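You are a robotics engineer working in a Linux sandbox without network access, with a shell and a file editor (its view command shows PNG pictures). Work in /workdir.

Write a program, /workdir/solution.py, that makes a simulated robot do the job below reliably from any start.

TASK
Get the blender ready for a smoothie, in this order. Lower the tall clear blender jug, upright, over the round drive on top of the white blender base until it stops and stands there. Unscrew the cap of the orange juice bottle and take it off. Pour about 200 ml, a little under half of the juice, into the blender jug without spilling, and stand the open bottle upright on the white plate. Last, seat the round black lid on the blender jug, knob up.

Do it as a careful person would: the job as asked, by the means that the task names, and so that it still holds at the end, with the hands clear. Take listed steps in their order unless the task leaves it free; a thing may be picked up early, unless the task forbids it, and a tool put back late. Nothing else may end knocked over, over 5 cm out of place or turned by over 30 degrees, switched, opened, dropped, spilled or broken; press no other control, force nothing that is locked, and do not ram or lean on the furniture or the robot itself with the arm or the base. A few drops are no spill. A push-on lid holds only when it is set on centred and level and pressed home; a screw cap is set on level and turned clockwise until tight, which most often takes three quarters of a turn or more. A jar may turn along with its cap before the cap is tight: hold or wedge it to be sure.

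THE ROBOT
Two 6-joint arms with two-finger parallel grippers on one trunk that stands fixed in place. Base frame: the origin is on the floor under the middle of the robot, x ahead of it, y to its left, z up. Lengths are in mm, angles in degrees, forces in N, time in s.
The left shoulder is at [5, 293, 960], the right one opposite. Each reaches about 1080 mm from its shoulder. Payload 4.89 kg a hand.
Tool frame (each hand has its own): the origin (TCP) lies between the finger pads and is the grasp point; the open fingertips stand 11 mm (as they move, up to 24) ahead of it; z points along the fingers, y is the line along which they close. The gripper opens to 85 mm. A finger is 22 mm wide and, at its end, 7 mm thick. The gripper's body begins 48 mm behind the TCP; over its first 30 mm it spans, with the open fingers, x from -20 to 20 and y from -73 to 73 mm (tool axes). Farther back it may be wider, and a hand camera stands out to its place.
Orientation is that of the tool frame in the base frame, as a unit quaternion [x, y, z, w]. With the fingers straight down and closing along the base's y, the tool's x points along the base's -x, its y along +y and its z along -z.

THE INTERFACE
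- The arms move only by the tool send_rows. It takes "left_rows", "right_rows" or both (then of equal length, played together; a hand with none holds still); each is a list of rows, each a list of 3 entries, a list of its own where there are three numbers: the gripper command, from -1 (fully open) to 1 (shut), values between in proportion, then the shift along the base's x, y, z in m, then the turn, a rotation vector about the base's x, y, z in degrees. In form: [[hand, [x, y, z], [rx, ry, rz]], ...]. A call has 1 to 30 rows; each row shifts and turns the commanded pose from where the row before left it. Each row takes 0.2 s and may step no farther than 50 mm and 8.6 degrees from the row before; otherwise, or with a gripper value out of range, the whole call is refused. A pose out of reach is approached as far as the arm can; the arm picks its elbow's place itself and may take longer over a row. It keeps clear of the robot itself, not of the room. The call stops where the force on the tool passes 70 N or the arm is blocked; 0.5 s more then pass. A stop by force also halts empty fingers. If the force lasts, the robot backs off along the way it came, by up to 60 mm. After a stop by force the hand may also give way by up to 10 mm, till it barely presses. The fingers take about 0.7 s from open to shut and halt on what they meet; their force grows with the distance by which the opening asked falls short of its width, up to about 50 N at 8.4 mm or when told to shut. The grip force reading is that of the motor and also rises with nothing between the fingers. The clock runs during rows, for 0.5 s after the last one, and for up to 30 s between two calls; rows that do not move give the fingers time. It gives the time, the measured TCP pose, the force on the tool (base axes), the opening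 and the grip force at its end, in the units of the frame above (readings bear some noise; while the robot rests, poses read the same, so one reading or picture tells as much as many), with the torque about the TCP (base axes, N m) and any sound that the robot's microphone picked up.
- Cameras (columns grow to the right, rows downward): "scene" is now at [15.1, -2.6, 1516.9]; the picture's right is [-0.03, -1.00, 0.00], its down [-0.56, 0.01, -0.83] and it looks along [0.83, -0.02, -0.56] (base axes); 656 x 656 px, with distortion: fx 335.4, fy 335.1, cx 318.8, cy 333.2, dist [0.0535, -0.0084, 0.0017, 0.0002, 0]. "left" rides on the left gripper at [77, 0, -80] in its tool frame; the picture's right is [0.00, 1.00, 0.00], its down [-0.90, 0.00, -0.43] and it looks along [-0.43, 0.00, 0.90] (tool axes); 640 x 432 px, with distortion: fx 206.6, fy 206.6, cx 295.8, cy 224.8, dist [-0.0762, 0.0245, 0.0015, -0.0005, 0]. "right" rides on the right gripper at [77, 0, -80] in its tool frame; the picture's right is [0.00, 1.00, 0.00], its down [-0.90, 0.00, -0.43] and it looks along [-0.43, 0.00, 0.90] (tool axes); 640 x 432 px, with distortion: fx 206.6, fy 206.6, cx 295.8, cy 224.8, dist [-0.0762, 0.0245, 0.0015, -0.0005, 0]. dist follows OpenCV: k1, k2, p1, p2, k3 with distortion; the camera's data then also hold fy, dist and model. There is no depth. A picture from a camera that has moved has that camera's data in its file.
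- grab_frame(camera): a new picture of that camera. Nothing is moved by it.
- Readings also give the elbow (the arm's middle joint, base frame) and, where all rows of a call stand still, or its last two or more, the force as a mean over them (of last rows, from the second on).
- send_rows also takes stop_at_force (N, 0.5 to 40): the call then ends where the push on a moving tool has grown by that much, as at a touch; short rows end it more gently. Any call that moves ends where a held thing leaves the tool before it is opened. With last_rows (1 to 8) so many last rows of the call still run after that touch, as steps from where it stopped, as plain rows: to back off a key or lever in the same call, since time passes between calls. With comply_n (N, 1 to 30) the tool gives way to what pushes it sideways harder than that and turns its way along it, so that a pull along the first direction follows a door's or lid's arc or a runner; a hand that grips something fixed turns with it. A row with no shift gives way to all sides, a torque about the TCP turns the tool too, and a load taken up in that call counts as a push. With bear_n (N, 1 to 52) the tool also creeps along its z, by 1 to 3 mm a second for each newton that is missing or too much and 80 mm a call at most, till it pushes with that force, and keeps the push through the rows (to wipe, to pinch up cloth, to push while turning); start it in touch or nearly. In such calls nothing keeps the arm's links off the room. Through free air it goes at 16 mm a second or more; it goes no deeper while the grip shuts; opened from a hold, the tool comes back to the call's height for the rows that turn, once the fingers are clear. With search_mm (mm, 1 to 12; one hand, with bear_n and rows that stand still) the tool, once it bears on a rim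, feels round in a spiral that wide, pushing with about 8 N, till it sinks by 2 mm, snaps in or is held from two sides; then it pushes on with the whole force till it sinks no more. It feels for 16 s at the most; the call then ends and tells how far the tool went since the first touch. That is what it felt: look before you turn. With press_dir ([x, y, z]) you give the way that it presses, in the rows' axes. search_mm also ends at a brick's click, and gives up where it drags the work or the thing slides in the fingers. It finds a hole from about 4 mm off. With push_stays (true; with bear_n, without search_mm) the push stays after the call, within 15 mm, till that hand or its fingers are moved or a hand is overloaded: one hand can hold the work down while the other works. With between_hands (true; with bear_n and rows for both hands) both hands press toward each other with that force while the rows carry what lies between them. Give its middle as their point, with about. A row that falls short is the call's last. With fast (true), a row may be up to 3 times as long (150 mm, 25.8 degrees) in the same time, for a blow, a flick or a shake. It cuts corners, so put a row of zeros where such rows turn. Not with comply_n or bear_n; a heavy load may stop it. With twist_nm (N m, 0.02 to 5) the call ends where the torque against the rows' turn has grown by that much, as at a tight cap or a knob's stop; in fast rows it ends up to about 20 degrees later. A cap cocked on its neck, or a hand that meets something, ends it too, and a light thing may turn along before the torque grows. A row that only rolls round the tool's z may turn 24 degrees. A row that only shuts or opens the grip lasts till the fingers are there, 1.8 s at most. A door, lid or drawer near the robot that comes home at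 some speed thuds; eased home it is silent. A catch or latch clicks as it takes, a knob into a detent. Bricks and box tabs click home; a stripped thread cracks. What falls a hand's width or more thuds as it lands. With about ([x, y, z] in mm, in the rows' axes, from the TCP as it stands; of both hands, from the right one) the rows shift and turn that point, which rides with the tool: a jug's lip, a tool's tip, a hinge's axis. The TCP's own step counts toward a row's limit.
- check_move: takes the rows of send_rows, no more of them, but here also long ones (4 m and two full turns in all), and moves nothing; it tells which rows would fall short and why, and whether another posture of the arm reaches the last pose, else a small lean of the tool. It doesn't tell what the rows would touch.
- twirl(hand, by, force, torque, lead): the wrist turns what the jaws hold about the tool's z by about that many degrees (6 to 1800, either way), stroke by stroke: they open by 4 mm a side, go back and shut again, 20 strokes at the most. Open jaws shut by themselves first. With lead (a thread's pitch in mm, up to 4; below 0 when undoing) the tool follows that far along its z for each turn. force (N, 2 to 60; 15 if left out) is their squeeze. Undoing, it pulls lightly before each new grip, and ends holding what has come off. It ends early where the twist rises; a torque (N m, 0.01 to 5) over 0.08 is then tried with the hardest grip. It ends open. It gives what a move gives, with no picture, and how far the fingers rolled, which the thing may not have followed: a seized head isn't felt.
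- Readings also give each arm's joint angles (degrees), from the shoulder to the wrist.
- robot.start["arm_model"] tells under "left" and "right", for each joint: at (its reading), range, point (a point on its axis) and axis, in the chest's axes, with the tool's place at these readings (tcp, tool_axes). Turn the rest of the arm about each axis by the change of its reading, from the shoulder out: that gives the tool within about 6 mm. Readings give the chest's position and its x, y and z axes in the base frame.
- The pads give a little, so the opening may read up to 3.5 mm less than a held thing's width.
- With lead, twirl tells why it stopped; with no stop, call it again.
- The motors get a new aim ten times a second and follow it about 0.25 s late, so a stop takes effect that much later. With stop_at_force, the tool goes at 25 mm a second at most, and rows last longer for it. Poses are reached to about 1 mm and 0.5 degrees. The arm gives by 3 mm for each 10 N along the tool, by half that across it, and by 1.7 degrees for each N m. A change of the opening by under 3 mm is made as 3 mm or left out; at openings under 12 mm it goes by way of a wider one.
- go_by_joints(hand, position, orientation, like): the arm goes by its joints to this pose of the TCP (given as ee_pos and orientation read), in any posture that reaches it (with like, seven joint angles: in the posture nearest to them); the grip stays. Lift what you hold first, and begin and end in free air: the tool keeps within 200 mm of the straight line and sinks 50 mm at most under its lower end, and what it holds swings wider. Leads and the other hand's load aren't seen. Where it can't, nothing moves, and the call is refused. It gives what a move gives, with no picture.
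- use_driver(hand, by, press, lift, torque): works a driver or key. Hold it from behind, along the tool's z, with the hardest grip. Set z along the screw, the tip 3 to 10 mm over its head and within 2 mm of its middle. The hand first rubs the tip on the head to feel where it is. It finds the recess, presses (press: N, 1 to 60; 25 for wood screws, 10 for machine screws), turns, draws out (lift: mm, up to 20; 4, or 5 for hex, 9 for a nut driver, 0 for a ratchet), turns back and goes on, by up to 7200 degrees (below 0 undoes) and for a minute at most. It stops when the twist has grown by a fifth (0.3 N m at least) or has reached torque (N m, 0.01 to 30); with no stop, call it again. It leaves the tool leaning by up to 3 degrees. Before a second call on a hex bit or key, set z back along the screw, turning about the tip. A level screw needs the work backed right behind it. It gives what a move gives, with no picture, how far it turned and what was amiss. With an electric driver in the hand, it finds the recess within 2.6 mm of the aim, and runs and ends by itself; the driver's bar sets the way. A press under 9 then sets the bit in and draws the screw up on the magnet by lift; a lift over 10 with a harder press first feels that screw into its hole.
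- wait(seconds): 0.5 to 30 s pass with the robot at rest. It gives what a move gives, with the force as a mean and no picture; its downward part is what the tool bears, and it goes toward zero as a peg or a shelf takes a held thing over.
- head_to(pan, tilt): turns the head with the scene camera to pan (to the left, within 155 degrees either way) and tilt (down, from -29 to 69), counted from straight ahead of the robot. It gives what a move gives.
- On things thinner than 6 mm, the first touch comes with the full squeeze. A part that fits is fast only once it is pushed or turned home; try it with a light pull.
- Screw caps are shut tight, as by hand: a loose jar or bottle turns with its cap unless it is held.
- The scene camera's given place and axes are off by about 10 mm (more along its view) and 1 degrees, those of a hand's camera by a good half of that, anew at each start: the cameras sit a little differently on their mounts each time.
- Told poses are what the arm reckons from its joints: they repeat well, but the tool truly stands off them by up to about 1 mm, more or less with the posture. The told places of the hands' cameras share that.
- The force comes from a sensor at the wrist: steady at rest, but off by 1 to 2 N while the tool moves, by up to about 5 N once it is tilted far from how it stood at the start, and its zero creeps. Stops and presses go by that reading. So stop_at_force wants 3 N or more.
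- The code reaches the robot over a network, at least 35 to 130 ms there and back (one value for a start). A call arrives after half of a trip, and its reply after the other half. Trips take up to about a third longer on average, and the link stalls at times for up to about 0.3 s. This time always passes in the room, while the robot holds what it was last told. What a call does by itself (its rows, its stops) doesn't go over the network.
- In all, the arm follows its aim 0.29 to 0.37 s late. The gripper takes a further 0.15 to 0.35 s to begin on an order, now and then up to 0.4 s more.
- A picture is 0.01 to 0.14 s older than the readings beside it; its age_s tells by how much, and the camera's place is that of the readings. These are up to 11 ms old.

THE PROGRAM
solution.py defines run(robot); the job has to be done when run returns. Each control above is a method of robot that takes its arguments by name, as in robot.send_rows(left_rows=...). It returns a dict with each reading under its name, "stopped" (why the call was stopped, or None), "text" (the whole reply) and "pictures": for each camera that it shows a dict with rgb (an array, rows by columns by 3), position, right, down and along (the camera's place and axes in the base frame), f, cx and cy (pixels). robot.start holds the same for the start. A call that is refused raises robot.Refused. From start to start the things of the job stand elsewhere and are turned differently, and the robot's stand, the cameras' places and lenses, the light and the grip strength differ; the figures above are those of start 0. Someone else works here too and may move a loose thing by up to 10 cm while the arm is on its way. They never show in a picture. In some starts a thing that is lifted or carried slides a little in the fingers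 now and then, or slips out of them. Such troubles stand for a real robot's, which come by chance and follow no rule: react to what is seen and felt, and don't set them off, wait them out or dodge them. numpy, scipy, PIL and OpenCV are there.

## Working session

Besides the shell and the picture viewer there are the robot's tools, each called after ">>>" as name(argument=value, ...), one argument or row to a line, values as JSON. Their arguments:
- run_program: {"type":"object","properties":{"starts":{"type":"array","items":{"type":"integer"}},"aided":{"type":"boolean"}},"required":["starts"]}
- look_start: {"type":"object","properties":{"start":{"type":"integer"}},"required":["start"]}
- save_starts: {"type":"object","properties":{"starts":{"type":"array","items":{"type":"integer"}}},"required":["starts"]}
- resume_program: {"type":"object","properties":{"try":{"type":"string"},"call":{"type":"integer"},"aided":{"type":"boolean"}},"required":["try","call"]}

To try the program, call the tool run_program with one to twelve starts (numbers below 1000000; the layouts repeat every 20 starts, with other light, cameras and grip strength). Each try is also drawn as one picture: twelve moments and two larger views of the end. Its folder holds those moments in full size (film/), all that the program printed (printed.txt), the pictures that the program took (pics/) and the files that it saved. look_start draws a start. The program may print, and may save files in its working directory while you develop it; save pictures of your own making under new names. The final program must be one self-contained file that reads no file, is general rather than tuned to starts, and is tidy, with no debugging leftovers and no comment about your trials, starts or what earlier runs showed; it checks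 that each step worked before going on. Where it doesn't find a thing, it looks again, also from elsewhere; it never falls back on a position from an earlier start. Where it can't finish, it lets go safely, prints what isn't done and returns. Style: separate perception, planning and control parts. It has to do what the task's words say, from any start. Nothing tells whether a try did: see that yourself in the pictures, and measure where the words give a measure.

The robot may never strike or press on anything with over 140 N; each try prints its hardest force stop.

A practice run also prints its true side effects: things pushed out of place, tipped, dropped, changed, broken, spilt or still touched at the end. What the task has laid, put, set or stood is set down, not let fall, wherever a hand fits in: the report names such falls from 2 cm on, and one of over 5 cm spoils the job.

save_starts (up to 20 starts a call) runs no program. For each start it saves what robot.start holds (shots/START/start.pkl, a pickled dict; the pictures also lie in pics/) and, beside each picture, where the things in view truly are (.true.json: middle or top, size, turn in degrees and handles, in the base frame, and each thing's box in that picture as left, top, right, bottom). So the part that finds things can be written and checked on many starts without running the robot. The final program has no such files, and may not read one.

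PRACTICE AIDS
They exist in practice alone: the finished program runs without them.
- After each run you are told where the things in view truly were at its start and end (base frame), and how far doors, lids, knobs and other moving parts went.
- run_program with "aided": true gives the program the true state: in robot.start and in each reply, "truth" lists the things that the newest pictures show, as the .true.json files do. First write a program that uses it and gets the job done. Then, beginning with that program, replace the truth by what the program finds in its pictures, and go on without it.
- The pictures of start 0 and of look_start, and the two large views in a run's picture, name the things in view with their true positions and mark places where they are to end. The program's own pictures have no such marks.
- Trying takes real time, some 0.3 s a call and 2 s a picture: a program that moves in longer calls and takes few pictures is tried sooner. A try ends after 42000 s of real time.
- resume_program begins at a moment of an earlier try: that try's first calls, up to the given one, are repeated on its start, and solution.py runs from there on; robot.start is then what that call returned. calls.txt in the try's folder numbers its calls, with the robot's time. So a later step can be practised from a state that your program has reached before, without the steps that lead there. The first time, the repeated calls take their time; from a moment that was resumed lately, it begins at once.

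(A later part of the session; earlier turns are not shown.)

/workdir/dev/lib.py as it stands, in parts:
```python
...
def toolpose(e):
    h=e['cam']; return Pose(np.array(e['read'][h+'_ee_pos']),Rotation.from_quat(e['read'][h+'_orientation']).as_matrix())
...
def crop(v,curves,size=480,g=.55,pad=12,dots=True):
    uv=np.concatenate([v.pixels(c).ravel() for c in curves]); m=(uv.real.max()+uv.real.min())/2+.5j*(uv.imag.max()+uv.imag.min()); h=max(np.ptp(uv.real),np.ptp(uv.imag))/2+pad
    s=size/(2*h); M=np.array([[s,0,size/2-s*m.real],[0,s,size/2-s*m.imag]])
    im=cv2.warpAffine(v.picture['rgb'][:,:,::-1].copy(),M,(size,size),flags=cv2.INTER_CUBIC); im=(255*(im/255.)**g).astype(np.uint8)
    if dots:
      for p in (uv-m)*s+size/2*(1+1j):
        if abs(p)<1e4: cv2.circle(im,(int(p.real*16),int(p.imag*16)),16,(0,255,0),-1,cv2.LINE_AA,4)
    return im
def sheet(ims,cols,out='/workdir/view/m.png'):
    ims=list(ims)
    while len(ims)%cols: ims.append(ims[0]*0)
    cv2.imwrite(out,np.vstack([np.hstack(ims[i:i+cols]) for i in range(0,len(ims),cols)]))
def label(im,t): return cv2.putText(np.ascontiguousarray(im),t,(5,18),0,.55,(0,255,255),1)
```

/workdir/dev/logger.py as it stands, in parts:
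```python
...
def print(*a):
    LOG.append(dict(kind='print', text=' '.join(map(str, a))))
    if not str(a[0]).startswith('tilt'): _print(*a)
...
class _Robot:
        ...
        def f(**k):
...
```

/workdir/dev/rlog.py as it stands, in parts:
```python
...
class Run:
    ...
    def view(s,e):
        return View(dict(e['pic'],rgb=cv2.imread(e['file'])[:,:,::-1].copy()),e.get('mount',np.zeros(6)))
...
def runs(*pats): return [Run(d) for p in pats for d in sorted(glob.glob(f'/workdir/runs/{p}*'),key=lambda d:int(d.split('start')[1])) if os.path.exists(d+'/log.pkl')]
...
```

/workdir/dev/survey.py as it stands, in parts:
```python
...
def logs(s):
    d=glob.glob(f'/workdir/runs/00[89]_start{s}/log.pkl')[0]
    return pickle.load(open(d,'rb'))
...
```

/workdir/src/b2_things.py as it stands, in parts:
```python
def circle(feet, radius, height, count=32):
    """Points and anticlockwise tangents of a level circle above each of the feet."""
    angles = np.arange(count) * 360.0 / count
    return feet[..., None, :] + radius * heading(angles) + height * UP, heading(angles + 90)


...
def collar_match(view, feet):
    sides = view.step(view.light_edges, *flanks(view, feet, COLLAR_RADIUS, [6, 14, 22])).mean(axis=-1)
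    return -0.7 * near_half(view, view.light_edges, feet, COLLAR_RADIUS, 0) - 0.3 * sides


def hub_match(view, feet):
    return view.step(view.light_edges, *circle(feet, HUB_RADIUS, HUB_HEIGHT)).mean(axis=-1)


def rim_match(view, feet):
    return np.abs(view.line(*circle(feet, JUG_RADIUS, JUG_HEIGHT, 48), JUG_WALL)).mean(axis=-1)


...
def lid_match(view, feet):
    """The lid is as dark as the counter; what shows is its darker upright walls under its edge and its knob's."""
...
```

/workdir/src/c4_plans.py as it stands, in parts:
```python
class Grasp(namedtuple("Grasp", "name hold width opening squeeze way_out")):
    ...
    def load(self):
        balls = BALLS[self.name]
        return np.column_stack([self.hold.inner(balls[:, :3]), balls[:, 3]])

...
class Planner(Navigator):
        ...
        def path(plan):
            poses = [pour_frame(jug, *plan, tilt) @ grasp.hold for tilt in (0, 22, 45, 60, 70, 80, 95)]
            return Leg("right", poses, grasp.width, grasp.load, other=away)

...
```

```bash
cd /workdir; cat dev/logger.py dev/rlog.py dev/lib.py dev/mock.py dev/pics.py dev/mont.py
```

```text
# ---- development logger ----
import pickle, sys as _sys, time as _time, traceback as _tb
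LOG = []
_run, _locate, _print = run, locate, print
def _where():
    f = _sys._getframe(2); out = []
    while f and f.f_code.co_name != 'attempt':
        out.append(f.f_code.co_name); f = f.f_back
    return '/'.join(n for n in out[::-1] if n not in ('call', 'send', 'glide', 'picture', '<lambda>', 'f'))
def print(*a):
    LOG.append(dict(kind='print', text=' '.join(map(str, a))))
    if not str(a[0]).startswith('tilt'): _print(*a)
def locate(match, views, centre, reach, *a, **k):
    r = _locate(match, views, centre, reach, *a, **k)
    if 'locate_held' not in _where(): LOG.append(dict(kind='locate', match=match.__name__, foot=r[0], fit=r[1], n=len(views), reach=reach, where=_where()))
    return r
class _Robot:
    def __init__(s, r): s.r = r; s.start = r.start; s.Refused = r.Refused; s.n = 0
    def __getattr__(s, name):
        def f(**k):
            r = getattr(s.r, name)(**k); s.n += 1; job = JOBS[-1]
            e = dict(kind=name, n=s.n, where=_where(), args={a: (len(b) if a.endswith('rows') else b) for a, b in k.items()},
                     read={a: b for a, b in r.items() if a not in ('pictures', 'text') and (a != 'truth' or name == 'grab_frame')})
            if name == 'grab_frame':
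                c = k['camera']; e['pic'] = {a: b for a, b in r['pictures'][c].items() if a != 'rgb'}
                e['things'] = {a: tuple(b) for a, b in job.world.things.items()}
                if c != 'scene':
                    h = job.hands[c]; e.update(mount=h.mount, pose=tuple(h.pose), gap=h.gap)
                e['held'] = {h.grasp.name: (tuple(h.carried), tuple(h.pose)) for h in job.hands.values() if h.grasp}
            LOG.append(e); return r
        return f
JOBS = []; _init = Job.__init__
def _new(self, robot): JOBS.append(self); _init(self, robot)
Job.__init__ = _new
def run(robot):
    try: _run(_Robot(robot))
    except Exception: _print(_tb.format_exc()[-900:])
    finally: pickle.dump(LOG, open('log.pkl', 'wb'))
from lib import *
class Run:
    def __init__(s,d):
        s.d=d if d.startswith('/') else f'/workdir/runs/{d}'; s.L=pickle.load(open(s.d+'/log.pkl','rb')); s.name=os.path.basename(s.d)
        fs=[f for f in sorted(glob.glob(s.d+'/pics/*.png'),key=lambda f:int(os.path.basename(f).split('_')[0])) if not os.path.basename(f).startswith('000_')]
        s.G=[e for e in s.L if e['kind']=='grab_frame']; T={}
        for e in s.L:
            if e['kind']=='grab_frame':
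                e['now']=frames(e['read'].get('truth')); T={**T,**e['now']}; e['T']=T; last=e
            elif e['kind']=='locate': e['grab']=last
        # head_to and twirl give no picture
        s.fs=fs
        for e,f in zip(s.G[::-1],fs[::-1]):
            assert f.endswith(e['args']['camera']+'.png'),(f,e['args']); e['file']=f
    def view(s,e):
        return View(dict(e['pic'],rgb=cv2.imread(e['file'])[:,:,::-1].copy()),e.get('mount',np.zeros(6)))
NAMES={'blender jug':'jug','blender':'base','orange juice bottle':'bottle','side plate':'plate','blender lid':'lid','lid':'cap'}
HALF=dict(jug=102.7,base=75,bottle=99,plate=10,lid=19.5,cap=8)
def frames(truth):
    o={}
    for t in truth or []:
        n=NAMES.get(t['name'])
        if n: o[n]=dict(foot=np.array(t['centre'])-HALF[n]*UP-(25*heading(t['yaw']) if n=='jug' else 0),tilt=t['tilt'],yaw=t['yaw'],raw=t)
    return o
OF=dict(drive='base',jug='jug',hub='jug',collar='jug',lid='lid',bottle='bottle',plate='plate',cap='cap')
def runs(*pats): return [Run(d) for p in pats for d in sorted(glob.glob(f'/workdir/runs/{p}*'),key=lambda d:int(d.split('start')[1])) if os.path.exists(d+'/log.pkl')]
def show(r,sel='',moves=False):
    for e in r.L:
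        if sel and e['kind']!='print' and sel not in e['where']: continue
        if e['kind']=='print': print('  >>',e['text'][:150])
        elif e['kind']=='locate':
            t=e['grab']['now'].get(OF[e['match'][:-6]]); print(e['grab']['n'],e['where'][-34:],e['match'][:-6],e['n'],f"{e['fit']:.2f}",np.round(e['foot']-t['foot'],1) if t else np.round(e['foot']))
        elif e['kind']=='grab_frame':
            for k,(c,p) in e['held'].items():
                t=e['now'].get(k)
                if t and not(k=='bottle' and Pose(*c).lean>20): print(e['n'],'  held',k,'centre err',np.round(Pose(*c).outer([25*(k=='jug'),0,HALF[k]])-t['raw']['centre'],1),'tilt',t['tilt'],'gap',round(e['gap'],1))
        elif moves or e['read'].get('stopped') or e['read'].get('heard'):
            h='right' if 'right_rows' in e['args'] else 'left'; R=e['read']; print(e['n'],e['where'][-34:],h[0],R[h+'_ee_pos'],R[h+'_force'],R[h+'_finger_gap'],(R.get('stopped') or '')[:70],R.get('heard') or '')
if __name__=='__main__':
    for r in runs(sys.argv[1]): print('==',r.name); show(r,*sys.argv[2:])
import sys,pickle,time,glob,cv2,os
sys.path.insert(0,'/workdir/dev')
for _f in sorted(glob.glob('/workdir/src/*.py'),key=lambda f:os.path.basename(f).replace('a_','a1')): exec(compile(open(_f).read(),_f,'exec'))
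np.set_printoptions(precision=2,suppress=True,linewidth=170)
from survey import logs,S
def toolpose(e):
    h=e['cam']; return Pose(np.array(e['read'][h+'_ee_pos']),Rotation.from_quat(e['read'][h+'_orientation']).as_matrix())
def truth(L):
    T={t['name']:t for e in L for t in e['truth']}; f=lambda n:at_height(T[n]['centre'],930)
    return dict(jug=f('blender jug')-25*heading(T['blender jug']['yaw']),handle=T['blender jug']['yaw'],base=f('blender'),bottle=f('lid'),plate=f('side plate'),lid=f('blender lid'))
def crop(v,curves,size=480,g=.55,pad=12,dots=True):
    uv=np.concatenate([v.pixels(c).ravel() for c in curves]); m=(uv.real.max()+uv.real.min())/2+.5j*(uv.imag.max()+uv.imag.min()); h=max(np.ptp(uv.real),np.ptp(uv.imag))/2+pad
    s=size/(2*h); M=np.array([[s,0,size/2-s*m.real],[0,s,size/2-s*m.imag]])
    im=cv2.warpAffine(v.picture['rgb'][:,:,::-1].copy(),M,(size,size),flags=cv2.INTER_CUBIC); im=(255*(im/255.)**g).astype(np.uint8)
    if dots:
      for p in (uv-m)*s+size/2*(1+1j):
        if abs(p)<1e4: cv2.circle(im,(int(p.real*16),int(p.imag*16)),16,(0,255,0),-1,cv2.LINE_AA,4)
    return im
def sheet(ims,cols,out='/workdir/view/m.png'):
    ims=list(ims)
    while len(ims)%cols: ims.append(ims[0]*0)
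    cv2.imwrite(out,np.vstack([np.hstack(ims[i:i+cols]) for i in range(0,len(ims),cols)]))
def label(im,t): return cv2.putText(np.ascontiguousarray(im),t,(5,18),0,.55,(0,255,255),1)
"""Planner/logic test without rendering: perception is replaced by the truth."""
import sys,pickle,time,numpy as np,builtins
sys.path.insert(0,'/workdir')
import solution as s
from solution import Pose,upright,UP,Rotation
np.set_printoptions(precision=0,suppress=True,linewidth=170)
D=pickle.load(open('/workdir/dev/layouts.pkl','rb'))
class Fake:
    class Refused(Exception): pass
    def __init__(f,n,T):
        st=pickle.load(open(f'/workdir/shots/{n}/start.pkl','rb')); f.T=T
        f.pose={h:Pose(np.array(st[h+'_ee_pos']),Rotation.from_quat(st[h+'_orientation']).as_matrix()) for h in('left','right')}
        f.th=dict(jug=upright(T['jug'],T['handle']),base=upright(T['base']),bottle=upright(T['bottle']),plate=upright(T['plate']),lid=upright(T['lid']),cap=upright(T['bottle']+185*UP))
        f.gap={'left':85.,'right':85.}; f.held={'left':None,'right':None}; f.calls=f.pics=f.rows=0; f.poured=0; f.capped=True
        f.start=dict(st); f.start.update(f.read())
    def read(f,stopped=None):
        r={'stopped':stopped}; f.calls+=1
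        for h,p in f.pose.items():
            r[h+'_ee_pos']=p.p.tolist(); r[h+'_orientation']=Rotation.from_matrix(p.R).as_quat().tolist(); r[h+'_finger_gap']=f.gap[h]; r[h+'_mean force']=[0,0,f.poured*.0102]
        return r
    def wait(f,seconds): return f.read()
    def head_to(f,**k): return f.read()
    def twirl(f,**k): f.capped=False; return f.read()
    def grab_frame(f,camera):
        f.pics+=1; return {'pictures':{camera:dict(right=[1,0,0],down=[0,1,0],along=[0,0,1],position=[0,0,0])}}
    def support(f,n):
        p=f.th[n].p
        if n=='jug' and s.apart(p,f.th['base'].p)<60: return 1080
        if n=='lid' and s.apart(p,f.th['jug'].p)<30: return f.th['jug'].p[2]+194
        if n=='bottle' and s.apart(p,f.th['plate'].p)<60: return 936
        return 930
    def send_rows(f,left_rows=None,right_rows=None,stop_at_force=None,**k):
        h='left' if left_rows else 'right'; rows=left_rows or right_rows; assert 0<len(rows)<=30
        for g,d,r in rows:
            f.rows+=1
            assert np.linalg.norm(d)<=.05 and np.linalg.norm(r)<=8.6 and -1<=g<=1,(g,d,r)
            p=f.pose[h]; old=p; p=f.pose[h]=Pose(p.p+1000*np.array(d),Rotation.from_rotvec(r,degrees=True).as_matrix()@p.R); ask=(1-g)*42.5
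            if not f.held[h]:
                f.gap[h]=ask
                for n,w,ok in(('jug',6.5,lambda q:abs(np.hypot(*q[:2])-66)<5 and 180<q[2]<200),('cap',39.5,lambda q:np.linalg.norm(q-23*UP)<6),('bottle',64,lambda q:np.linalg.norm(q-90*UP)<12),('lid',50,lambda q:np.linalg.norm(q-52*UP)<15)):
                    if ask<w and ok(f.th[n].inner(p.p)): f.held[h]=(n,p.inverse@f.th[n]); f.gap[h]=w
            elif ask>f.gap[h]: n=f.held[h][0]; f.th[n]=upright(s.at_height(f.th[n].p,f.support(n)),f.th[n].yaw); f.held[h]=None; f.gap[h]=ask
            else:
                n,rel=f.held[h][:2]
                if n=='jug' and len(f.held[h])==2 and d[2]>0:
                    hold=rel.inverse; al=s.unit(s.at_height(hold.R[:,2],0)); rel=(s.tipping(hold.p,-3*np.sign(np.cross(al,hold.p)[2])*al[:2])@hold).inverse; f.held[h]=(n,rel,1)
                f.th[n]=p@rel
                if n=='bottle':
                    f.poured=max(f.poured,17*(f.th[n].lean-74))
                    if f.capped: f.th['cap']=f.th[n].moved(185*UP)
                if stop_at_force and d[2]<0 and f.th[n].p[2]<f.support(n):
                    f.pose[h]=old; f.th[n]=old@rel; return f.read('force')
        return f.read()
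def test(n,T,verbose=False):
    f=Fake(n,T); out=[]
    by={s.drive_match:'base',s.jug_match:'jug',s.hub_match:'jug',s.collar_match:'jug',s.lid_match:'lid',s.bottle_match:'bottle',s.plate_match:'plate',s.cap_match:'cap'}
    def locate(match,views,centre,reach,rise=0):
        p=f.th[by[match]].p; ok=(np.abs(p-centre)[:2]<=np.broadcast_to(reach,2)+1).all() and abs(p[2]-centre[2])<8+rise
        return (s.at_height(p,p[2] if rise else centre[2]),.9) if ok else (centre,0.)
    s.locate=locate; s.find_room=lambda v:upright(T['room']); s.find_mount=lambda *a:np.zeros(6); s.find_handle=lambda *a:(f.th['jug'].yaw,3); s.juice_volume=lambda *a:f.poured
    s.locate_held=lambda match,view,frame,*a,**k:(frame,.9)
    s.print=lambda *a:out.append(' '.join(map(str,a)))
    ch=[]
    def choose(self,options,legs,what,orig=ORIG):
        r=orig(self,options,legs,what); m=min((v,k) for l in legs(r) for k,v in self.margins(l).items()); d=[o[0] for o in options if o[1] is r][0]
        if m[0]<12 or d>9+12*('watch' in what) or verbose: ch.append(f'{what[3:]}:{m[1]} {m[0]:.0f}/d{d:.0f}')
        return r
    s.Navigator.choose=choose
    t=time.time(); s.run(f)
    print(n,f'{time.time()-t:.0f}s calls {f.calls} pics {f.pics} rows {f.rows}',ch,[o[:90] for o in out if o[:4] in('Tryi','Givi','The ') and 'holds' not in o and 'ready' not in o][:8 if verbose else 2],flush=True)
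ORIG=s.Navigator.choose
if __name__=='__main__':
    a=sys.argv[1:]
    if a and a[0]=='rand':
        rng=np.random.default_rng(int(a[1])); R=dict(jug=72,base=95,bottle=37,plate=100,lid=75)
        for n in D:
            T=dict(D[n]); k=rng.choice(['jug','bottle','plate','lid','base'])
            for i in range(500):
                p=D[n][k]+rng.uniform(50,100)*s.heading(rng.uniform(0,360)); loc=p-T['room']
                if loc[0]>R[k]*.8 and loc[1]>R[k] and all(s.apart(p,T[o])>R[k]+R[o]+10 for o in R if o!=k) and all(s.box_distance(loc+20*UP,*b)>R[k]+5 for nm,b in s.FURNITURE.items() if nm!='counter'): T[k]=p; break
            T['handle']=rng.uniform(-180,180); print(k,T[k][:2],end=' '); test(n,T)
    else:
        for n in ([int(x) for x in a] or D): test(n,D[n],bool(a))
import json,cv2,numpy as np
def load(f):
    d=json.load(open(f.replace('.png','.json'))); d=d.get('camera',d) if isinstance(d.get('camera'),dict) else d
    d['rgb']=cv2.imread(f)[:,:,::-1].copy()
    d.setdefault('f',d.get('fx')); return d
import sys,cv2,numpy as np,os
# mont.py out cols [gamma] files...
out,cols=sys.argv[1],int(sys.argv[2]); g=float(sys.argv[3]); fs=sys.argv[4:]
ims=[]
for f in fs:
    im=cv2.imread(f); im=(255*(im/255.)**g).astype(np.uint8)
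    cv2.putText(im,'/'.join(f.split('/')[-3:]).replace('pics/','')[-28:],(5,18),0,.5,(0,255,255),1); ims.append(im)
H=max(i.shape[0] for i in ims); W=max(i.shape[1] for i in ims)
ims=[cv2.copyMakeBorder(i,0,H-i.shape[0],0,W-i.shape[1],0) for i in ims]
while len(ims)%cols: ims.append(ims[0]*0)
cv2.imwrite(out,np.vstack([np.hstack(ims[i:i+cols]) for i in range(0,len(ims),cols)]))
```

```bash
cd /workdir; python3 dev/rlog.py 014 seat_jug moves | cut -c1-200 | head -150
```

```text
== 014_start1
51 at_jug/take_jug/find/views/go/move l [529.5, 87.3, 1269.8] [0.8, -0.1, -0.1] 85.3  
52 _jug/take_jug/find/views/look/wait l [529.5, 87.3, 1269.8] [0.6, -0.1, 0.0] 85.3  
53 seat_jug/take_jug/find jug 1 0.54 [-1.7 -0.1 -0.3]
54 at_jug/take_jug/find/views/go/move l [526.8, 121.1, 1270.4] [1.1, -0.3, -0.5] 85.3  
55 _jug/take_jug/find/views/look/wait l [526.6, 121.2, 1270.5] [1.1, -0.4, -0.7] 85.3  
56 seat_jug/take_jug/find jug 2 0.53 [-1.4 -0.1 -0.3]
57 jug/find/find_handle/views/go/move l [526.2, 27.2, 1269.4] [0.2, -0.1, -0.6] 85.3  
58 g/find/find_handle/views/look/wait l [526.4, 27.2, 1269.2] [0.0, -0.1, -0.4] 85.3  
60 seat_jug/take_jug/go/move l [495.2, 88.5, 1192.3] [0.0, -0.8, -0.5] 85.3  
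61 eat_jug/take_jug/confirm/look/wait l [495.3, 88.4, 1192.1] [0.1, -1.0, -0.6] 85.3  
62 seat_jug/take_jug/confirm jug 1 0.49 [-1.4  0.5 -0.3]
63 seat_jug/take_jug/grip l [495.2, 88.4, 1192.1] [-0.1, -0.8, -0.5] 50.4  
64 seat_jug/take_jug/move l [506.0, 99.5, 1167.7] [0.4, -0.7, -0.4] 50.4  
65 t_jug/take_jug/reach_in/creep/move l [527.0, 121.6, 1118.8] [0.5, -0.5, -0.2] 50.4  
66 eat_jug/take_jug/confirm/look/wait l [526.9, 121.6, 1118.9] [0.6, -0.5, -0.3] 50.4  
67 seat_jug/take_jug/confirm hub 1 0.68 [-1.5  0.6 -0.3]
68 seat_jug/take_jug/close_on/grip l [526.9, 121.6, 1118.9] [-0.5, -0.8, -0.6] 7.9  
69 seat_jug/take_jug/lift/shift/move l [526.8, 121.4, 1153.7] [-0.2, -0.3, -9.0] 6.8  
70 seat_jug/look/wait l [526.8, 121.4, 1153.6] [-0.1, -0.4, -8.9] 6.8  
71   held jug centre err [-1.1 -1.1  0.2] tilt 3 gap 6.8
72 seat_jug/go/move l [526.7, 121.5, 1303.3] [-0.1, -0.1, -8.8] 6.8  
73 seat_jug/go/move l [768.8, -33.4, 1302.9] [1.0, -0.5, -6.6] 6.8  
74 seat_jug/confirm/look/wait l [768.3, -33.2, 1303.4] [1.5, -0.1, -7.4] 6.8  
75   held jug centre err [-1.4  0.3  0. ] tilt 0 gap 6.8
75 seat_jug/confirm drive 1 0.91 [0.3 0.5 0. ]
76 seat_jug/set_down/move l [781.5, 45.5, 1303.5] [1.2, -0.5, -7.4] 7.2  
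77 seat_jug/set_down/touch_down l [780.7, 45.9, 1269.4] [2.0, 0.0, -3.5] 7.2 stopped in row 28 (left hand): the force on the tool changed by as muc 
78 seat_jug/set_down/touch_down l [781.2, 46.1, 1269.3] [2.2, -0.7, -4.3] 7.2 stopped in row 5 (left hand): the force on the tool changed by as much 
79 seat_jug/look/wait l [781.2, 45.5, 1269.4] [1.8, 0.3, -4.8] 7.2  
80   held jug centre err [-1.5  1.   0. ] tilt 0 gap 7.2
81 seat_jug/let_go/draw_back/grip l [781.2, 45.6, 1268.9] [1.8, -0.3, 0.5] 49.7  
82 at_jug/let_go/draw_back/shift/move l [743.4, 51.7, 1330.3] [2.0, -0.4, -0.1] 49.7  
83 seat_jug/confirm/look/wait l [743.4, 51.7, 1330.1] [1.8, -0.2, -0.2] 49.7  
84 seat_jug/confirm jug 1 0.31 [-0.3  1.9 -0.3]
  >> Trying again: the jug is not where it was.
86 at_jug/take_jug/find/views/go/grip l [743.4, 51.7, 1330.1] [1.5, -0.3, 0.0] 85.3  
87 at_jug/take_jug/find/views/go/move l [666.6, 29.3, 1400.0] [1.8, -0.2, 0.1] 85.3  
88 _jug/take_jug/find/views/look/wait l [666.7, 29.7, 1400.0] [1.4, 0.4, 0.2] 85.3  
89 seat_jug/take_jug/find jug 1 0.39 [-0.7  0.5 -0.3]
89 seat_jug/take_jug/find jug 1 0.39 [-0.7  0.5 -0.3]
90 seat_jug/take_jug/go/move l [726.9, 45.2, 1342.3] [1.6, -0.9, 0.4] 85.3  
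91 eat_jug/take_jug/confirm/look/wait l [726.9, 45.4, 1342.4] [1.7, -0.7, 0.4] 85.3  
92 seat_jug/take_jug/confirm jug 1 0.39 [-0.4  1.5 -0.3]
93 seat_jug/take_jug/grip l [726.9, 45.4, 1342.4] [1.5, -0.7, 0.8] 50.4  
94 seat_jug/take_jug/move l [742.2, 46.3, 1318.2] [1.1, 0.1, 0.4] 50.4  
95 t_jug/take_jug/reach_in/creep/move l [774.2, 46.9, 1268.8] [1.2, -0.4, 0.3] 50.4  
96 eat_jug/take_jug/confirm/look/wait l [774.0, 46.8, 1268.8] [1.0, -0.6, 0.3] 50.4  
97 seat_jug/take_jug/confirm hub 1 0.47 [-0.6  1.7 -0.3]
98 seat_jug/take_jug/close_on/grip l [774.0, 46.3, 1269.7] [1.5, -1.0, 1.4] 7.2  
99 seat_jug/take_jug/lift/shift/move l [775.0, 47.5, 1303.3] [1.0, 0.3, -7.5] 6.8  
100 seat_jug/look/wait l [774.8, 47.5, 1303.5] [1.0, 0.5, -7.4] 6.8  
101   held jug centre err [-3.  -0.1 -1.8] tilt 3 gap 6.8
102 seat_jug/go/move l [767.7, -33.3, 1305.2] [1.6, 0.2, -6.7] 6.8  
103 seat_jug/confirm/look/wait l [767.5, -33.6, 1304.2] [1.3, -0.3, -7.1] 6.8  
104   held jug centre err [-3.2  0.4 -1.8] tilt 1 gap 6.8
104 seat_jug/confirm drive 1 0.91 [0.3 0.2 0. ]
105 seat_jug/set_down/move l [781.3, 45.2, 1305.9] [1.3, -0.8, -7.1] 6.8  
106 seat_jug/set_down/touch_down l [780.2, 46.0, 1268.9] [1.7, -0.5, -5.2] 6.8 stopped in row 29 (left hand): the force on the tool changed by as muc 
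107 seat_jug/set_down/touch_down l [780.8, 46.0, 1269.1] [1.2, -0.2, -4.3] 6.8 stopped in row 5 (left hand): the force on the tool changed by as much 
108 seat_jug/look/wait l [780.9, 46.0, 1269.1] [1.1, -0.5, -5.8] 6.8  
109   held jug centre err [-3.   0.8 -0.8] tilt 1 gap 6.8
110 seat_jug/let_go/draw_back/grip l [780.8, 44.9, 1268.9] [1.5, -0.2, 0.4] 50.0  
111 at_jug/let_go/draw_back/shift/move l [743.1, 51.0, 1330.0] [1.6, 0.0, -0.3] 50.0  
112 seat_jug/confirm/look/wait l [743.2, 51.0, 1329.8] [1.5, 0.2, -0.2] 50.0  
113 seat_jug/confirm jug 1 0.27 [-0.2  1.7 -0.3]
  >> Trying again: the jug is not where it was.
115 at_jug/take_jug/find/views/go/grip l [743.2, 51.1, 1329.9] [1.8, 0.0, -0.3] 85.0  
116 at_jug/take_jug/find/views/go/move l [665.8, 28.7, 1400.0] [1.6, -0.4, 0.2] 85.0  
117 _jug/take_jug/find/views/look/wait l [665.7, 28.7, 1400.0] [1.6, 0.0, 0.5] 85.0  
118 seat_jug/take_jug/find jug 1 0.37 [-0.3 -0.3 -0.3]
119 at_jug/take_jug/find/views/go/move l [529.4, 88.1, 1270.0] [1.2, -0.6, -0.1] 85.0  
120 _jug/take_jug/find/views/look/wait l [529.3, 88.1, 1270.1] [1.3, -0.3, -0.2] 85.0  
121 seat_jug/take_jug/find jug 1 0.29 [-246.2  -34.6 -150.3]
122 at_jug/take_jug/find/views/go/move l [535.5, 115.8, 1268.8] [0.4, -0.6, 0.0] 85.0  
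123 _jug/take_jug/find/views/look/wait l [535.5, 115.8, 1268.9] [0.3, -0.8, 0.2] 85.0  
124 seat_jug/take_jug/find jug 1 0.28 [ -57.8   46.7 -150.3]
125 at_jug/take_jug/find/views/go/move l [529.6, 237.9, 1270.1] [1.1, -0.9, 0.4] 85.0  
126 _jug/take_jug/find/views/look/wait l [529.6, 237.9, 1270.2] [1.1, -0.8, 0.4] 85.0  
127 seat_jug/take_jug/find jug 1 0.25 [-245.2  -24.7 -150.3]
128 at_jug/take_jug/find/views/go/move l [535.4, 266.8, 1269.1] [0.5, -1.0, -0.2] 85.0  
129 _jug/take_jug/find/views/look/wait l [535.4, 266.7, 1269.1] [0.7, -1.0, 0.0] 85.0  
130 seat_jug/take_jug/find jug 1 0.27 [ -72.2   26.5 -150.3]
131 at_jug/take_jug/find/views/go/move l [529.5, -62.6, 1269.4] [0.7, 0.4, 0.4] 85.0  
132 _jug/take_jug/find/views/look/wait l [529.4, -62.3, 1269.6] [0.8, 0.5, -0.2] 85.0  
133 seat_jug/take_jug/find jug 1 0.23 [-245.5  -48.8 -150.3]
134 at_jug/take_jug/find/views/go/move l [536.4, -34.3, 1270.1] [1.3, -0.6, 0.3] 85.0  
135 _jug/take_jug/find/views/look/wait l [536.3, -34.3, 1270.0] [1.2, -0.7, 0.1] 85.0  
136 seat_jug/take_jug/find jug 1 0.28 [-242.2  -38.7 -150.3]
  >> Trying again: the jug is not to be found.
138 at_jug/take_jug/find/views/go/move l [664.1, 29.2, 1400.4] [1.1, -1.4, 0.3] 85.0  
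139 _jug/take_jug/find/views/look/wait l [664.2, 29.2, 1400.4] [1.1, -1.2, -0.2] 85.0  
140 seat_jug/take_jug/find jug 1 0.39 [-0.3  0.6 -0.3]
140 seat_jug/take_jug/find jug 1 0.39 [-0.3  0.6 -0.3]
141 seat_jug/take_jug/go/move l [729.1, 42.9, 1341.9] [1.0, -0.2, 0.0] 85.0  
142 eat_jug/take_jug/confirm/look/wait l [729.0, 42.7, 1342.3] [1.2, -0.5, -0.3] 85.0  
143 seat_jug/take_jug/confirm jug 1 0.36 [-0.3  1.2 -0.3]
  >> Trying again: the jug is not where it was.
145 at_jug/take_jug/find/views/go/move l [669.8, 25.4, 1399.9] [1.5, -0.3, 0.0] 85.0  
146 _jug/take_jug/find/views/look/wait l [669.7, 25.2, 1399.9] [1.2, -0.1, 0.4] 85.0  
147 seat_jug/take_jug/find jug 1 0.40 [ 0.   1.1 -0.3]
147 seat_jug/take_jug/find jug 1 0.40 [ 0.   1.1 -0.3]
148 seat_jug/take_jug/go/move l [728.6, 42.7, 1342.9] [1.4, -0.2, -0.1] 85.0  
149 eat_jug/take_jug/confirm/look/wait l [728.9, 43.1, 1342.7] [2.0, -0.2, -0.1] 85.0  
150 seat_jug/take_jug/confirm jug 1 0.37 [-0.6  0.3 -0.3]
  >> Giving up: the jug is not where it was. Not done: stand the jug on the blender base; take the cap off the bottle; pour 200 ml of juice into the jug; s
== 014_start6
41 at_jug/take_jug/find/views/go/move l [547.9, 109.3, 1268.6] [1.0, 0.4, 0.7] 85.3  
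42 _jug/take_jug/find/views/look/wait l [547.8, 109.6, 1268.8] [0.8, 0.6, 0.5] 85.3  
43 seat_jug/take_jug/find jug 1 0.71 [ 0.9 -0.1 -0.3]
44 at_jug/take_jug/find/views/go/move l [496.9, 140.6, 1269.7] [0.4, 0.4, 0.8] 85.3  
45 _jug/take_jug/find/views/look/wait l [496.9, 140.5, 1269.6] [0.3, 0.4, 1.0] 85.3  
46 seat_jug/take_jug/find jug 2 0.64 [ 0.3 -0.1 -0.3]
47 jug/find/find_handle/views/go/move l [496.5, 45.2, 1269.8] [1.0, 0.0, -0.4] 85.3  
48 g/find/find_handle/views/look/wait l [496.6, 45.3, 1269.7] [0.9, -0.1, -0.2] 85.3  
50 jug/find/find_handle/views/go/move l [480.8, 114.8, 1269.6] [0.4, 0.3, 0.5] 85.3  
51 g/find/find_handle/views/look/wait l [480.7, 114.7, 1269.5] [0.2, 0.4, 0.3] 85.3  
53 seat_jug/take_jug/go/move l [578.1, 166.3, 1193.1] [-2.0, 1.9, 2.0] 85.3  
54 eat_jug/take_jug/confirm/look/wait l [578.5, 166.3, 1193.0] [-1.6, 2.0, 1.7] 85.3  
55 seat_jug/take_jug/confirm jug 1 0.54 [ 0.1 -0.6 -0.3]
56 seat_jug/take_jug/grip l [578.4, 166.3, 1192.9] [-1.1, 1.8, 1.9] 50.5  
57 seat_jug/take_jug/move l [584.9, 151.3, 1167.2] [-0.8, 2.0, 1.8] 50.5  
58 t_jug/take_jug/reach_in/creep/move l [600.0, 126.0, 1120.0] [-0.8, 1.7, 1.8] 50.5  
59 eat_jug/take_jug/confirm/look/wait l [599.9, 126.1, 1120.1] [-0.7, 1.5, 1.8] 50.5  
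60 seat_jug/take_jug/confirm hub 1 0.73 [ 0.1 -0.4 -0.3]
61 seat_jug/take_jug/close_on/grip l [599.5, 125.8, 1120.3] [-1.2, 0.2, 2.6] 6.1  
62 seat_jug/take_jug/lift/shift/move l [599.4, 125.6, 1154.6] [-0.9, 1.7, -7.0] 6.1  
63 seat_jug/look/wait l [599.5, 125.5, 1154.5] [-0.7, 1.7, -6.9] 6.1  
64   held jug centre err [-1.7  2.7 -1.2] tilt 3 gap 6.1
65 seat_jug/go/move l [683.6, 46.2, 1305.0] [-0.6, 1.8, -5.9] 4.9  
66 seat_jug/go/move l [765.7, -34.0, 1304.8] [-0.2, 1.8, -6.2] 4.9  
67 seat_jug/confirm/look/wait l [765.7, -33.8, 1304.9] [0.0, 1.7, -6.2] 4.9  
68   held jug centre err [-4.7  3.2 -1.4] tilt 3 gap 4.9
68 seat_jug/confirm drive 1 0.91 [ 1.2 -1.   0. ]
69 seat_jug/set_down/move l [798.1, 40.0, 1305.1] [0.3, 1.4, -6.1] 4.9  
70 seat_jug/set_down/touch_down l [797.7, 40.8, 1271.7] [0.9, 1.5, -3.6] 4.9 stopped in row 28 (left hand): the force on the tool changed by as muc 
71 seat_jug/set_down/touch_down l [797.5, 40.9, 1271.7] [0.3, 1.7, -3.8] 4.9 stopped in row 5 (left hand): the force on the tool changed by as much 
72 seat_jug/look/wait l [797.6, 40.9, 1271.7] [0.1, 1.6, -5.4] 4.9  
73   held jug centre err [-5.1  3.7 -1.3] tilt 3 gap 4.9
74 seat_jug/let_go/draw_back/grip l [797.5, 39.8, 1272.3] [1.0, 1.4, 0.8] 49.9  
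75 at_jug/let_go/draw_back/shift/move l [762.8, 56.2, 1332.4] [1.1, 1.4, 0.3] 49.9  
76 seat_jug/confirm/look/wait l [763.0, 56.1, 1332.3] [1.1, 1.5, 0.1] 49.9  
77 seat_jug/confirm jug 1 0.42 [-0.  -0.7 -0.3]
  >> Trying again: the jug does not stand centred on the drive.
79 at_jug/take_jug/find/views/go/grip l [762.9, 56.1, 1332.4] [1.0, 1.4, 0.1] 85.3  
80 at_jug/take_jug/find/views/go/move l [547.2, 110.2, 1269.3] [1.2, 0.7, 1.0] 85.3  
81 _jug/take_jug/find/views/look/wait l [547.4, 110.1, 1269.4] [1.4, 0.3, 1.0] 85.3  
82 seat_jug/take_jug/find jug 1 0.24 [-103.9  353.9 -150.3]
83 at_jug/take_jug/find/views/go/move l [553.0, 137.8, 1270.2] [0.4, 0.2, 0.9] 85.3  
84 _jug/take_jug/find/views/look/wait l [553.1, 137.8, 1270.2] [0.4, 0.0, 0.8] 85.3  
```

```bash
cd /workdir; cat > dev/pp.py <<'E'
from rlog import *
# pp.py run cols gamma n...
r=Run(sys.argv[1]); cols=int(sys.argv[2]); g=float(sys.argv[3]); ims=[]
for n in map(int,sys.argv[4:]):
    e=[e for e in r.G if e['n']==n][0]; im=cv2.imread(e['file'])[:432,:640]; ims.append(label((255*(im/255.)**g).astype(np.uint8),f"{n} {e['where'][-40:]}"))
sheet(ims,cols)
E
python3 dev/pp.py 014_start6 2 0.7 60 64 68 73 77 55
```

```text
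(no output)
```

View /workdir/view/m.png

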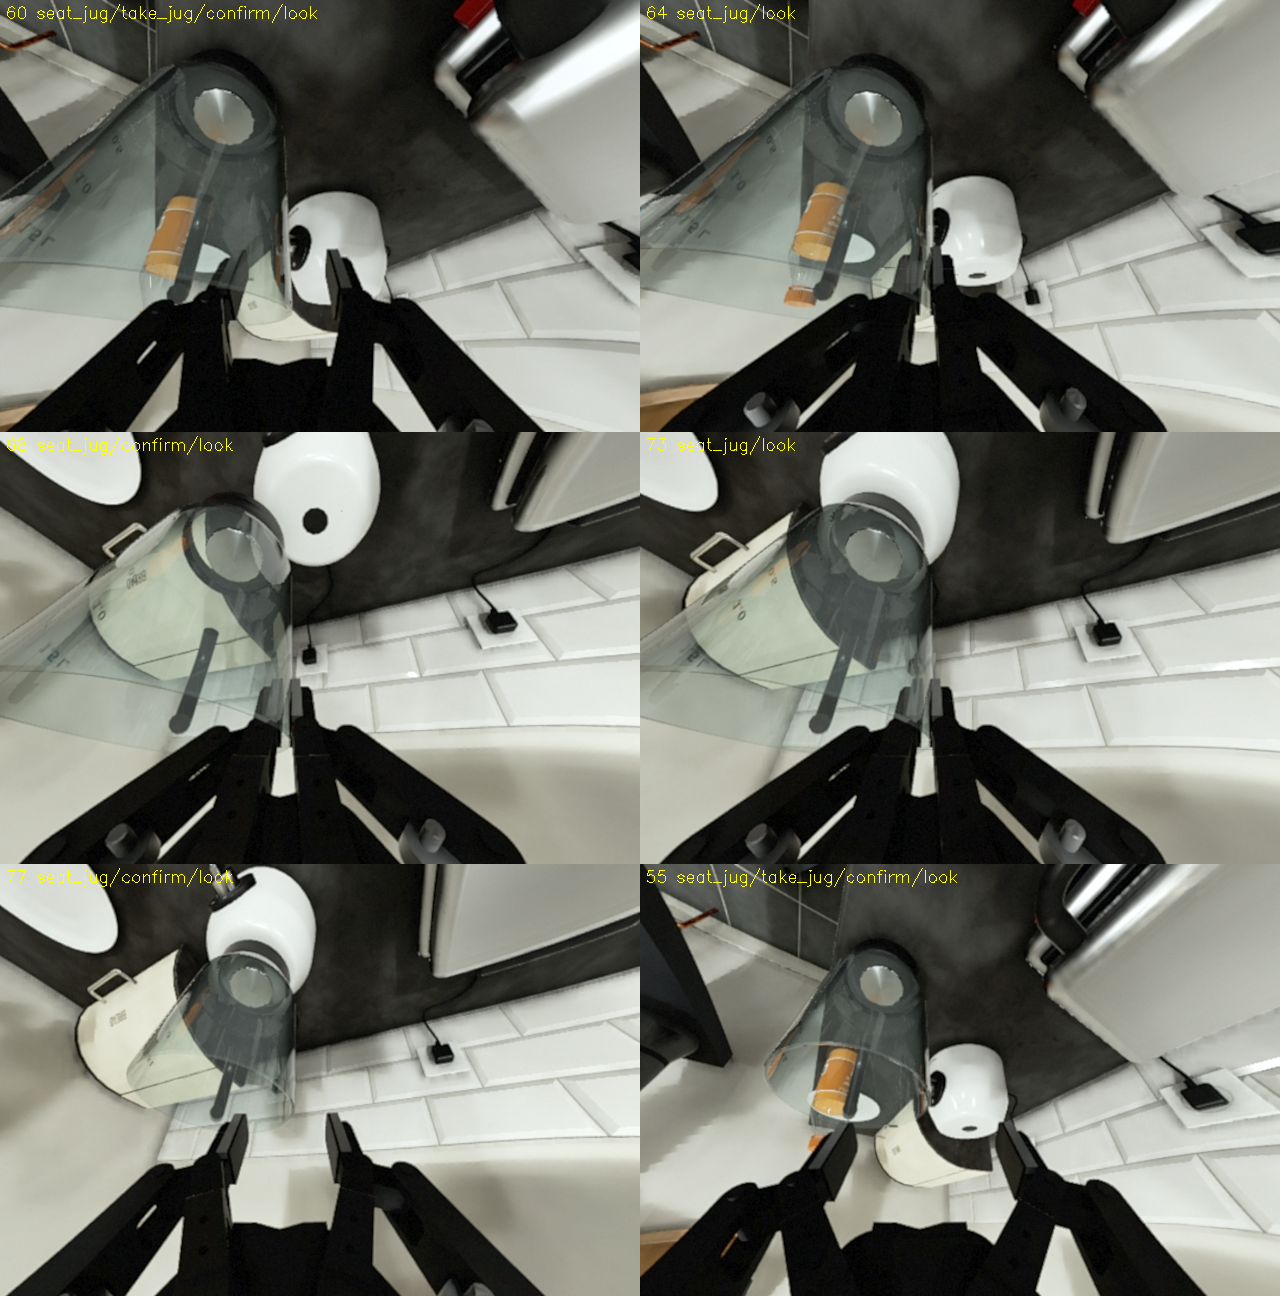

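```bash
cd /workdir; python3 dev/rlog.py 014 survey | cut -c1-120; python3 - <<'E'
import sys; sys.path.insert(0,'dev')
from rlog import *
ims=[]
for r in runs('014'):
    for e in r.L:
        if e['kind']=='locate' and e['match']=='lid_match' and 'lid' in e['grab']['now']:
            g=e['grab']; v=r.view(g); f=g['now']['lid']['foot']
            ims.append(label(crop(v,[circle(f,72.5,26)[0],circle(f,72.5,0)[0]],320,dots=False,pad=20),f"{g['n']} {lid_match(v,f[None])[0]:.2f}"))
r=runs('014')[0]
for n in (67,80,84,89):
    g=[e for e in r.G if e['n']==n][0]; f=g['now']['jug']['foot']; v=r.view(g)
    ims.append(label(crop(v,[circle(f,60,26)[0],circle(f,60,0)[0]],320,dots=False,pad=20),f"{n} h{hub_match(v,f[None])[0]:.2f} c{collar_match(v,f[None])[0]:.2f} r{rim_match(v,f[None])[0]:.2f}"))
sheet(ims,4)
E
```

```text
== 014_start1
9 survey/find bottle 1 0.65 [-1.3  1.7  0. ]
12 survey/find bottle 2 0.58 [-1.3  1.   0. ]
15 survey/find plate 1 0.86 [1.4 0.7 0. ]
18 survey/find plate 2 0.84 [1.4 0.2 0. ]
25 survey/find lid 1 0.30 [ -7.6 136.5   0.5]
28 survey/find lid 1 0.26 [136.2  81.1   0.5]
31 survey/find lid 1 0.31 [ -6.9 154.2   0.5]
34 survey/find lid 1 0.34 [-4.   1.3  0.5]
37 survey/find lid 2 0.29 [-2.4  2.1  0.5]
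40 survey/find lid 1 0.46 [-2.6 -0.7  0.5]
43 survey/find lid 2 0.35 [-3.2  0.1  0.5]
46 survey/find drive 1 0.90 [ 0.9 -0.   0. ]
49 survey/find drive 2 0.86 [ 0.9 -0.3  0. ]
  >> Trying again: the jug is not where it was.
  >> Trying again: the jug is not where it was.
  >> Trying again: the jug is not to be found.
  >> Trying again: the jug is not where it was.
  >> Giving up: the jug is not where it was. Not done: stand the jug on the blender base; take the cap off the bottle; p
== 014_start6
9 survey/find bottle 1 0.69 [-1.9  1.5  0. ]
13 survey/find bottle 2 0.67 [-1.2  1.5  0. ]
17 survey/find plate 1 0.87 [1.6 1.6 0. ]
20 survey/find plate 2 0.84 [1.6 0.8 0. ]
27 survey/find lid 1 0.31 [ -7.7 177.7   0.5]
30 survey/find lid 1 0.33 [-0.8 -0.2  0.5]
33 survey/find lid 2 0.34 [-1.3 -0.2  0.5]
36 survey/find drive 1 0.90 [ 2.3 -0.2  0. ]
39 survey/find drive 2 0.82 [ 2.1 -1.   0. ]
  >> Trying again: the jug does not stand centred on the drive.
  >> Trying again: the jug is not to be found.
  >> Trying again: the jug is not to be found.
  >> Trying again: the jug is not to be found.
  >> Giving up: the jug is not to be found. Not done: stand the jug on the blender base; take the cap off the bottle; po
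```

View /workdir/view/m.png

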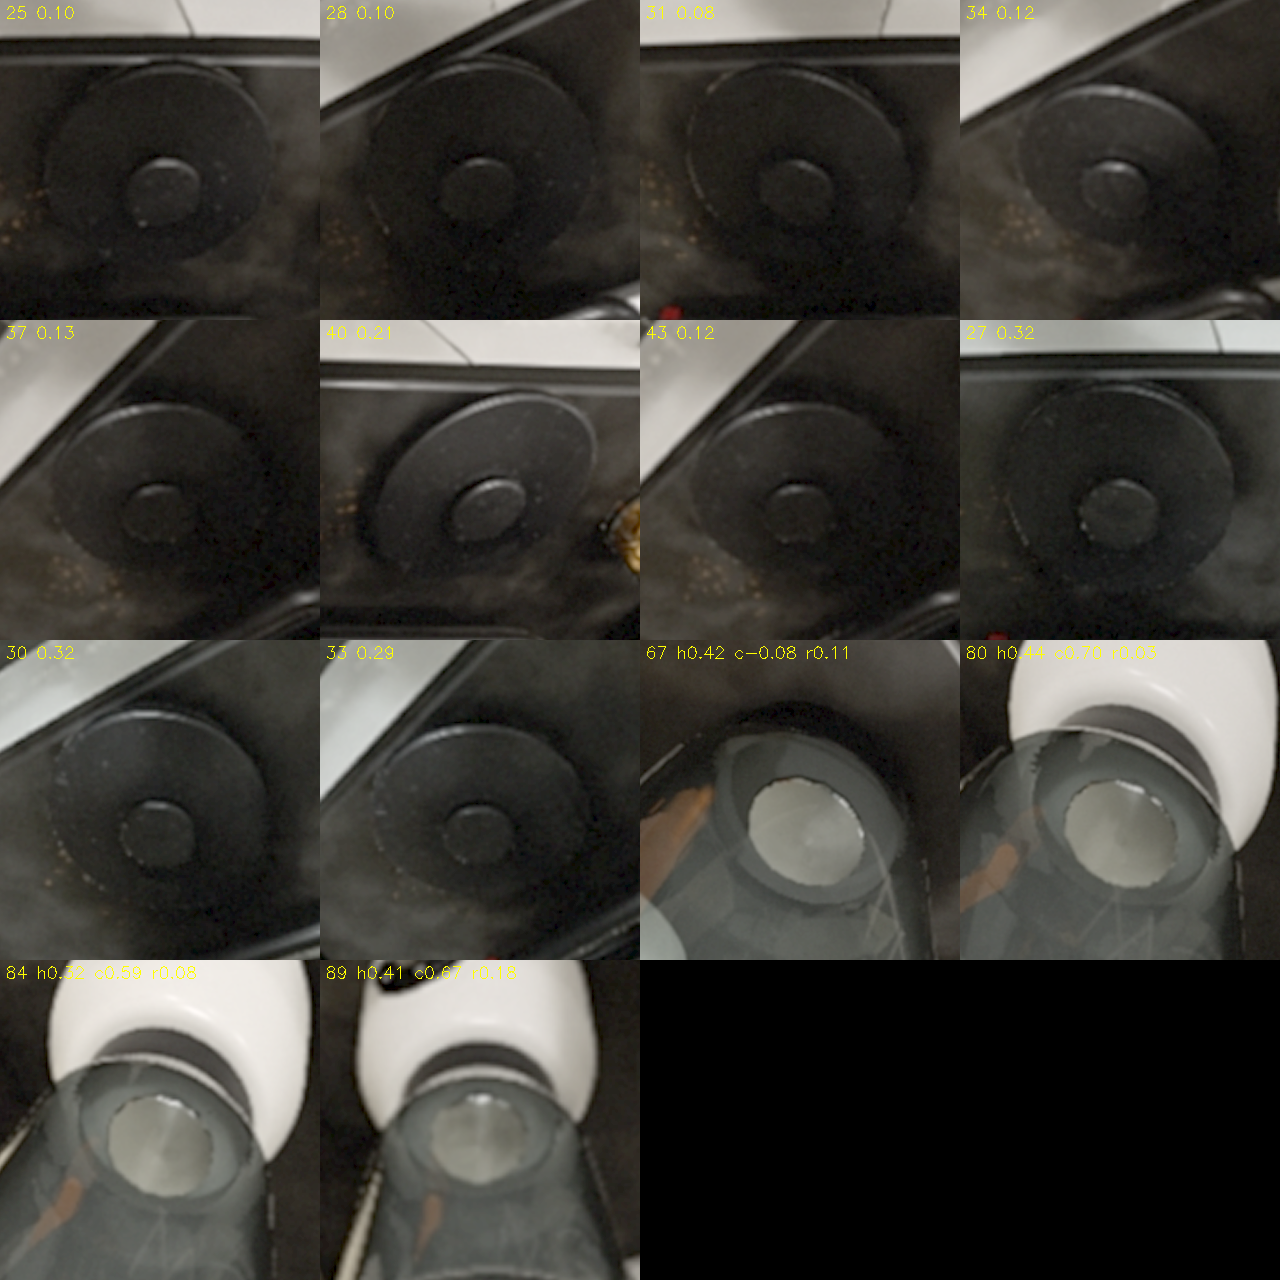

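```bash
cd /workdir; cat dev/survey.py | head -60; cat dev/t_lid.py; python3 - <<'E'
import sys; sys.path.insert(0,'/workdir/dev')
from lib import *
L=logs(3); print(len(L))
for e in L: print([k for k in e if k not in('read','truth')], e['cam'], e.get('tag'), toolpose(e).p if e['cam']!='scene' else '')
M=pickle.load(open('/workdir/dev/mounts.pkl','rb')); print(type(M), list(M.items())[:2])
E
```

```text
import pickle,glob,numpy as np
def logs(s):
    d=glob.glob(f'/workdir/runs/00[89]_start{s}/log.pkl')[0]
    return pickle.load(open(d,'rb'))
S=[s for s in range(20) if s!=10]
from lib import *
M=pickle.load(open('mounts.pkl','rb')); ims=[]
for s in (6,8,12,16):
    L=logs(s); T=truth(L); V={e['tag']:View(e['pic'],M[s,e['cam']]) for e in L if e['cam']=='left'}
    for t in('left1','left6','left3','left4','start'):
        v=V[t]; f=T['lid']; c=[circle(f,LID_RADIUS,LID_EDGE,16),circle(f,KNOB_RADIUS,LID_HEIGHT,8)]
        e=np.abs(v.step(v.light_edges,*circle(f,LID_RADIUS,LID_EDGE,48))).mean(); k=v.step(v.light_edges,*circle(f,KNOB_RADIUS,LID_HEIGHT,24)).mean()
        ims.append(label(crop(v,[a[0] for a in c],360,.45),f'{s} {t} {e:.2f} {k:.2f}'))
sheet(ims,5)
21
['tag', 'cam', 'pic'] scene start 
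['tag', 'cam', 'pic'] left start [ 401.4  252.5 1346.1]
['tag', 'cam', 'pic'] right start [ 383.1 -282.1 1345.7]
['tag', 'cam', 'pic'] left left0 [ 619.3  219.6 1350.7]
['tag', 'cam', 'pic'] left left0_g42 [ 618.9  219.8 1350.3]
['tag', 'cam', 'pic'] left left0_g0 [ 618.9  219.8 1350.3]
['tag', 'cam', 'pic'] left left1 [ 560.7  330.  1229.9]
['tag', 'cam', 'pic'] left left2 [ 620.4  300.  1230.2]
['tag', 'cam', 'pic'] left left3 [ 569.3   99.4 1249.7]
['tag', 'cam', 'pic'] left left4 [ 590.5  150.1 1250.2]
['tag', 'cam', 'pic'] left left5 [ 679.5   30.5 1250. ]
['tag', 'cam', 'pic'] left left6 [ 529.9  329.1 1329.8]
['tag', 'cam', 'pic'] right right0 [ 639.2 -220.1 1350.5]
['tag', 'cam', 'pic'] right right0_g42 [ 639.7 -220.2 1350.3]
['tag', 'cam', 'pic'] right right0_g0 [ 639.7 -220.2 1350.3]
['tag', 'cam', 'pic'] right right1 [ 540.2 -260.9 1229.6]
['tag', 'cam', 'pic'] right right2 [ 590.4 -199.7 1249.7]
['tag', 'cam', 'pic'] right right3 [ 569.4 -100.2 1250.1]
['tag', 'cam', 'pic'] right right4 [ 600.2 -199.7 1249.8]
['tag', 'cam', 'pic'] right right5 [ 680.7  -99.8 1249.6]
['tag', 'cam', 'pic'] scene end 
<class 'dict'> [((0, 'left'), array([ 1.18,  3.3 ,  6.54, -0.56, -0.49, -0.81])), ((0, 'right'), array([-7.78,  3.09, -5.93, -0.98, -0.33, -0.51]))]
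```

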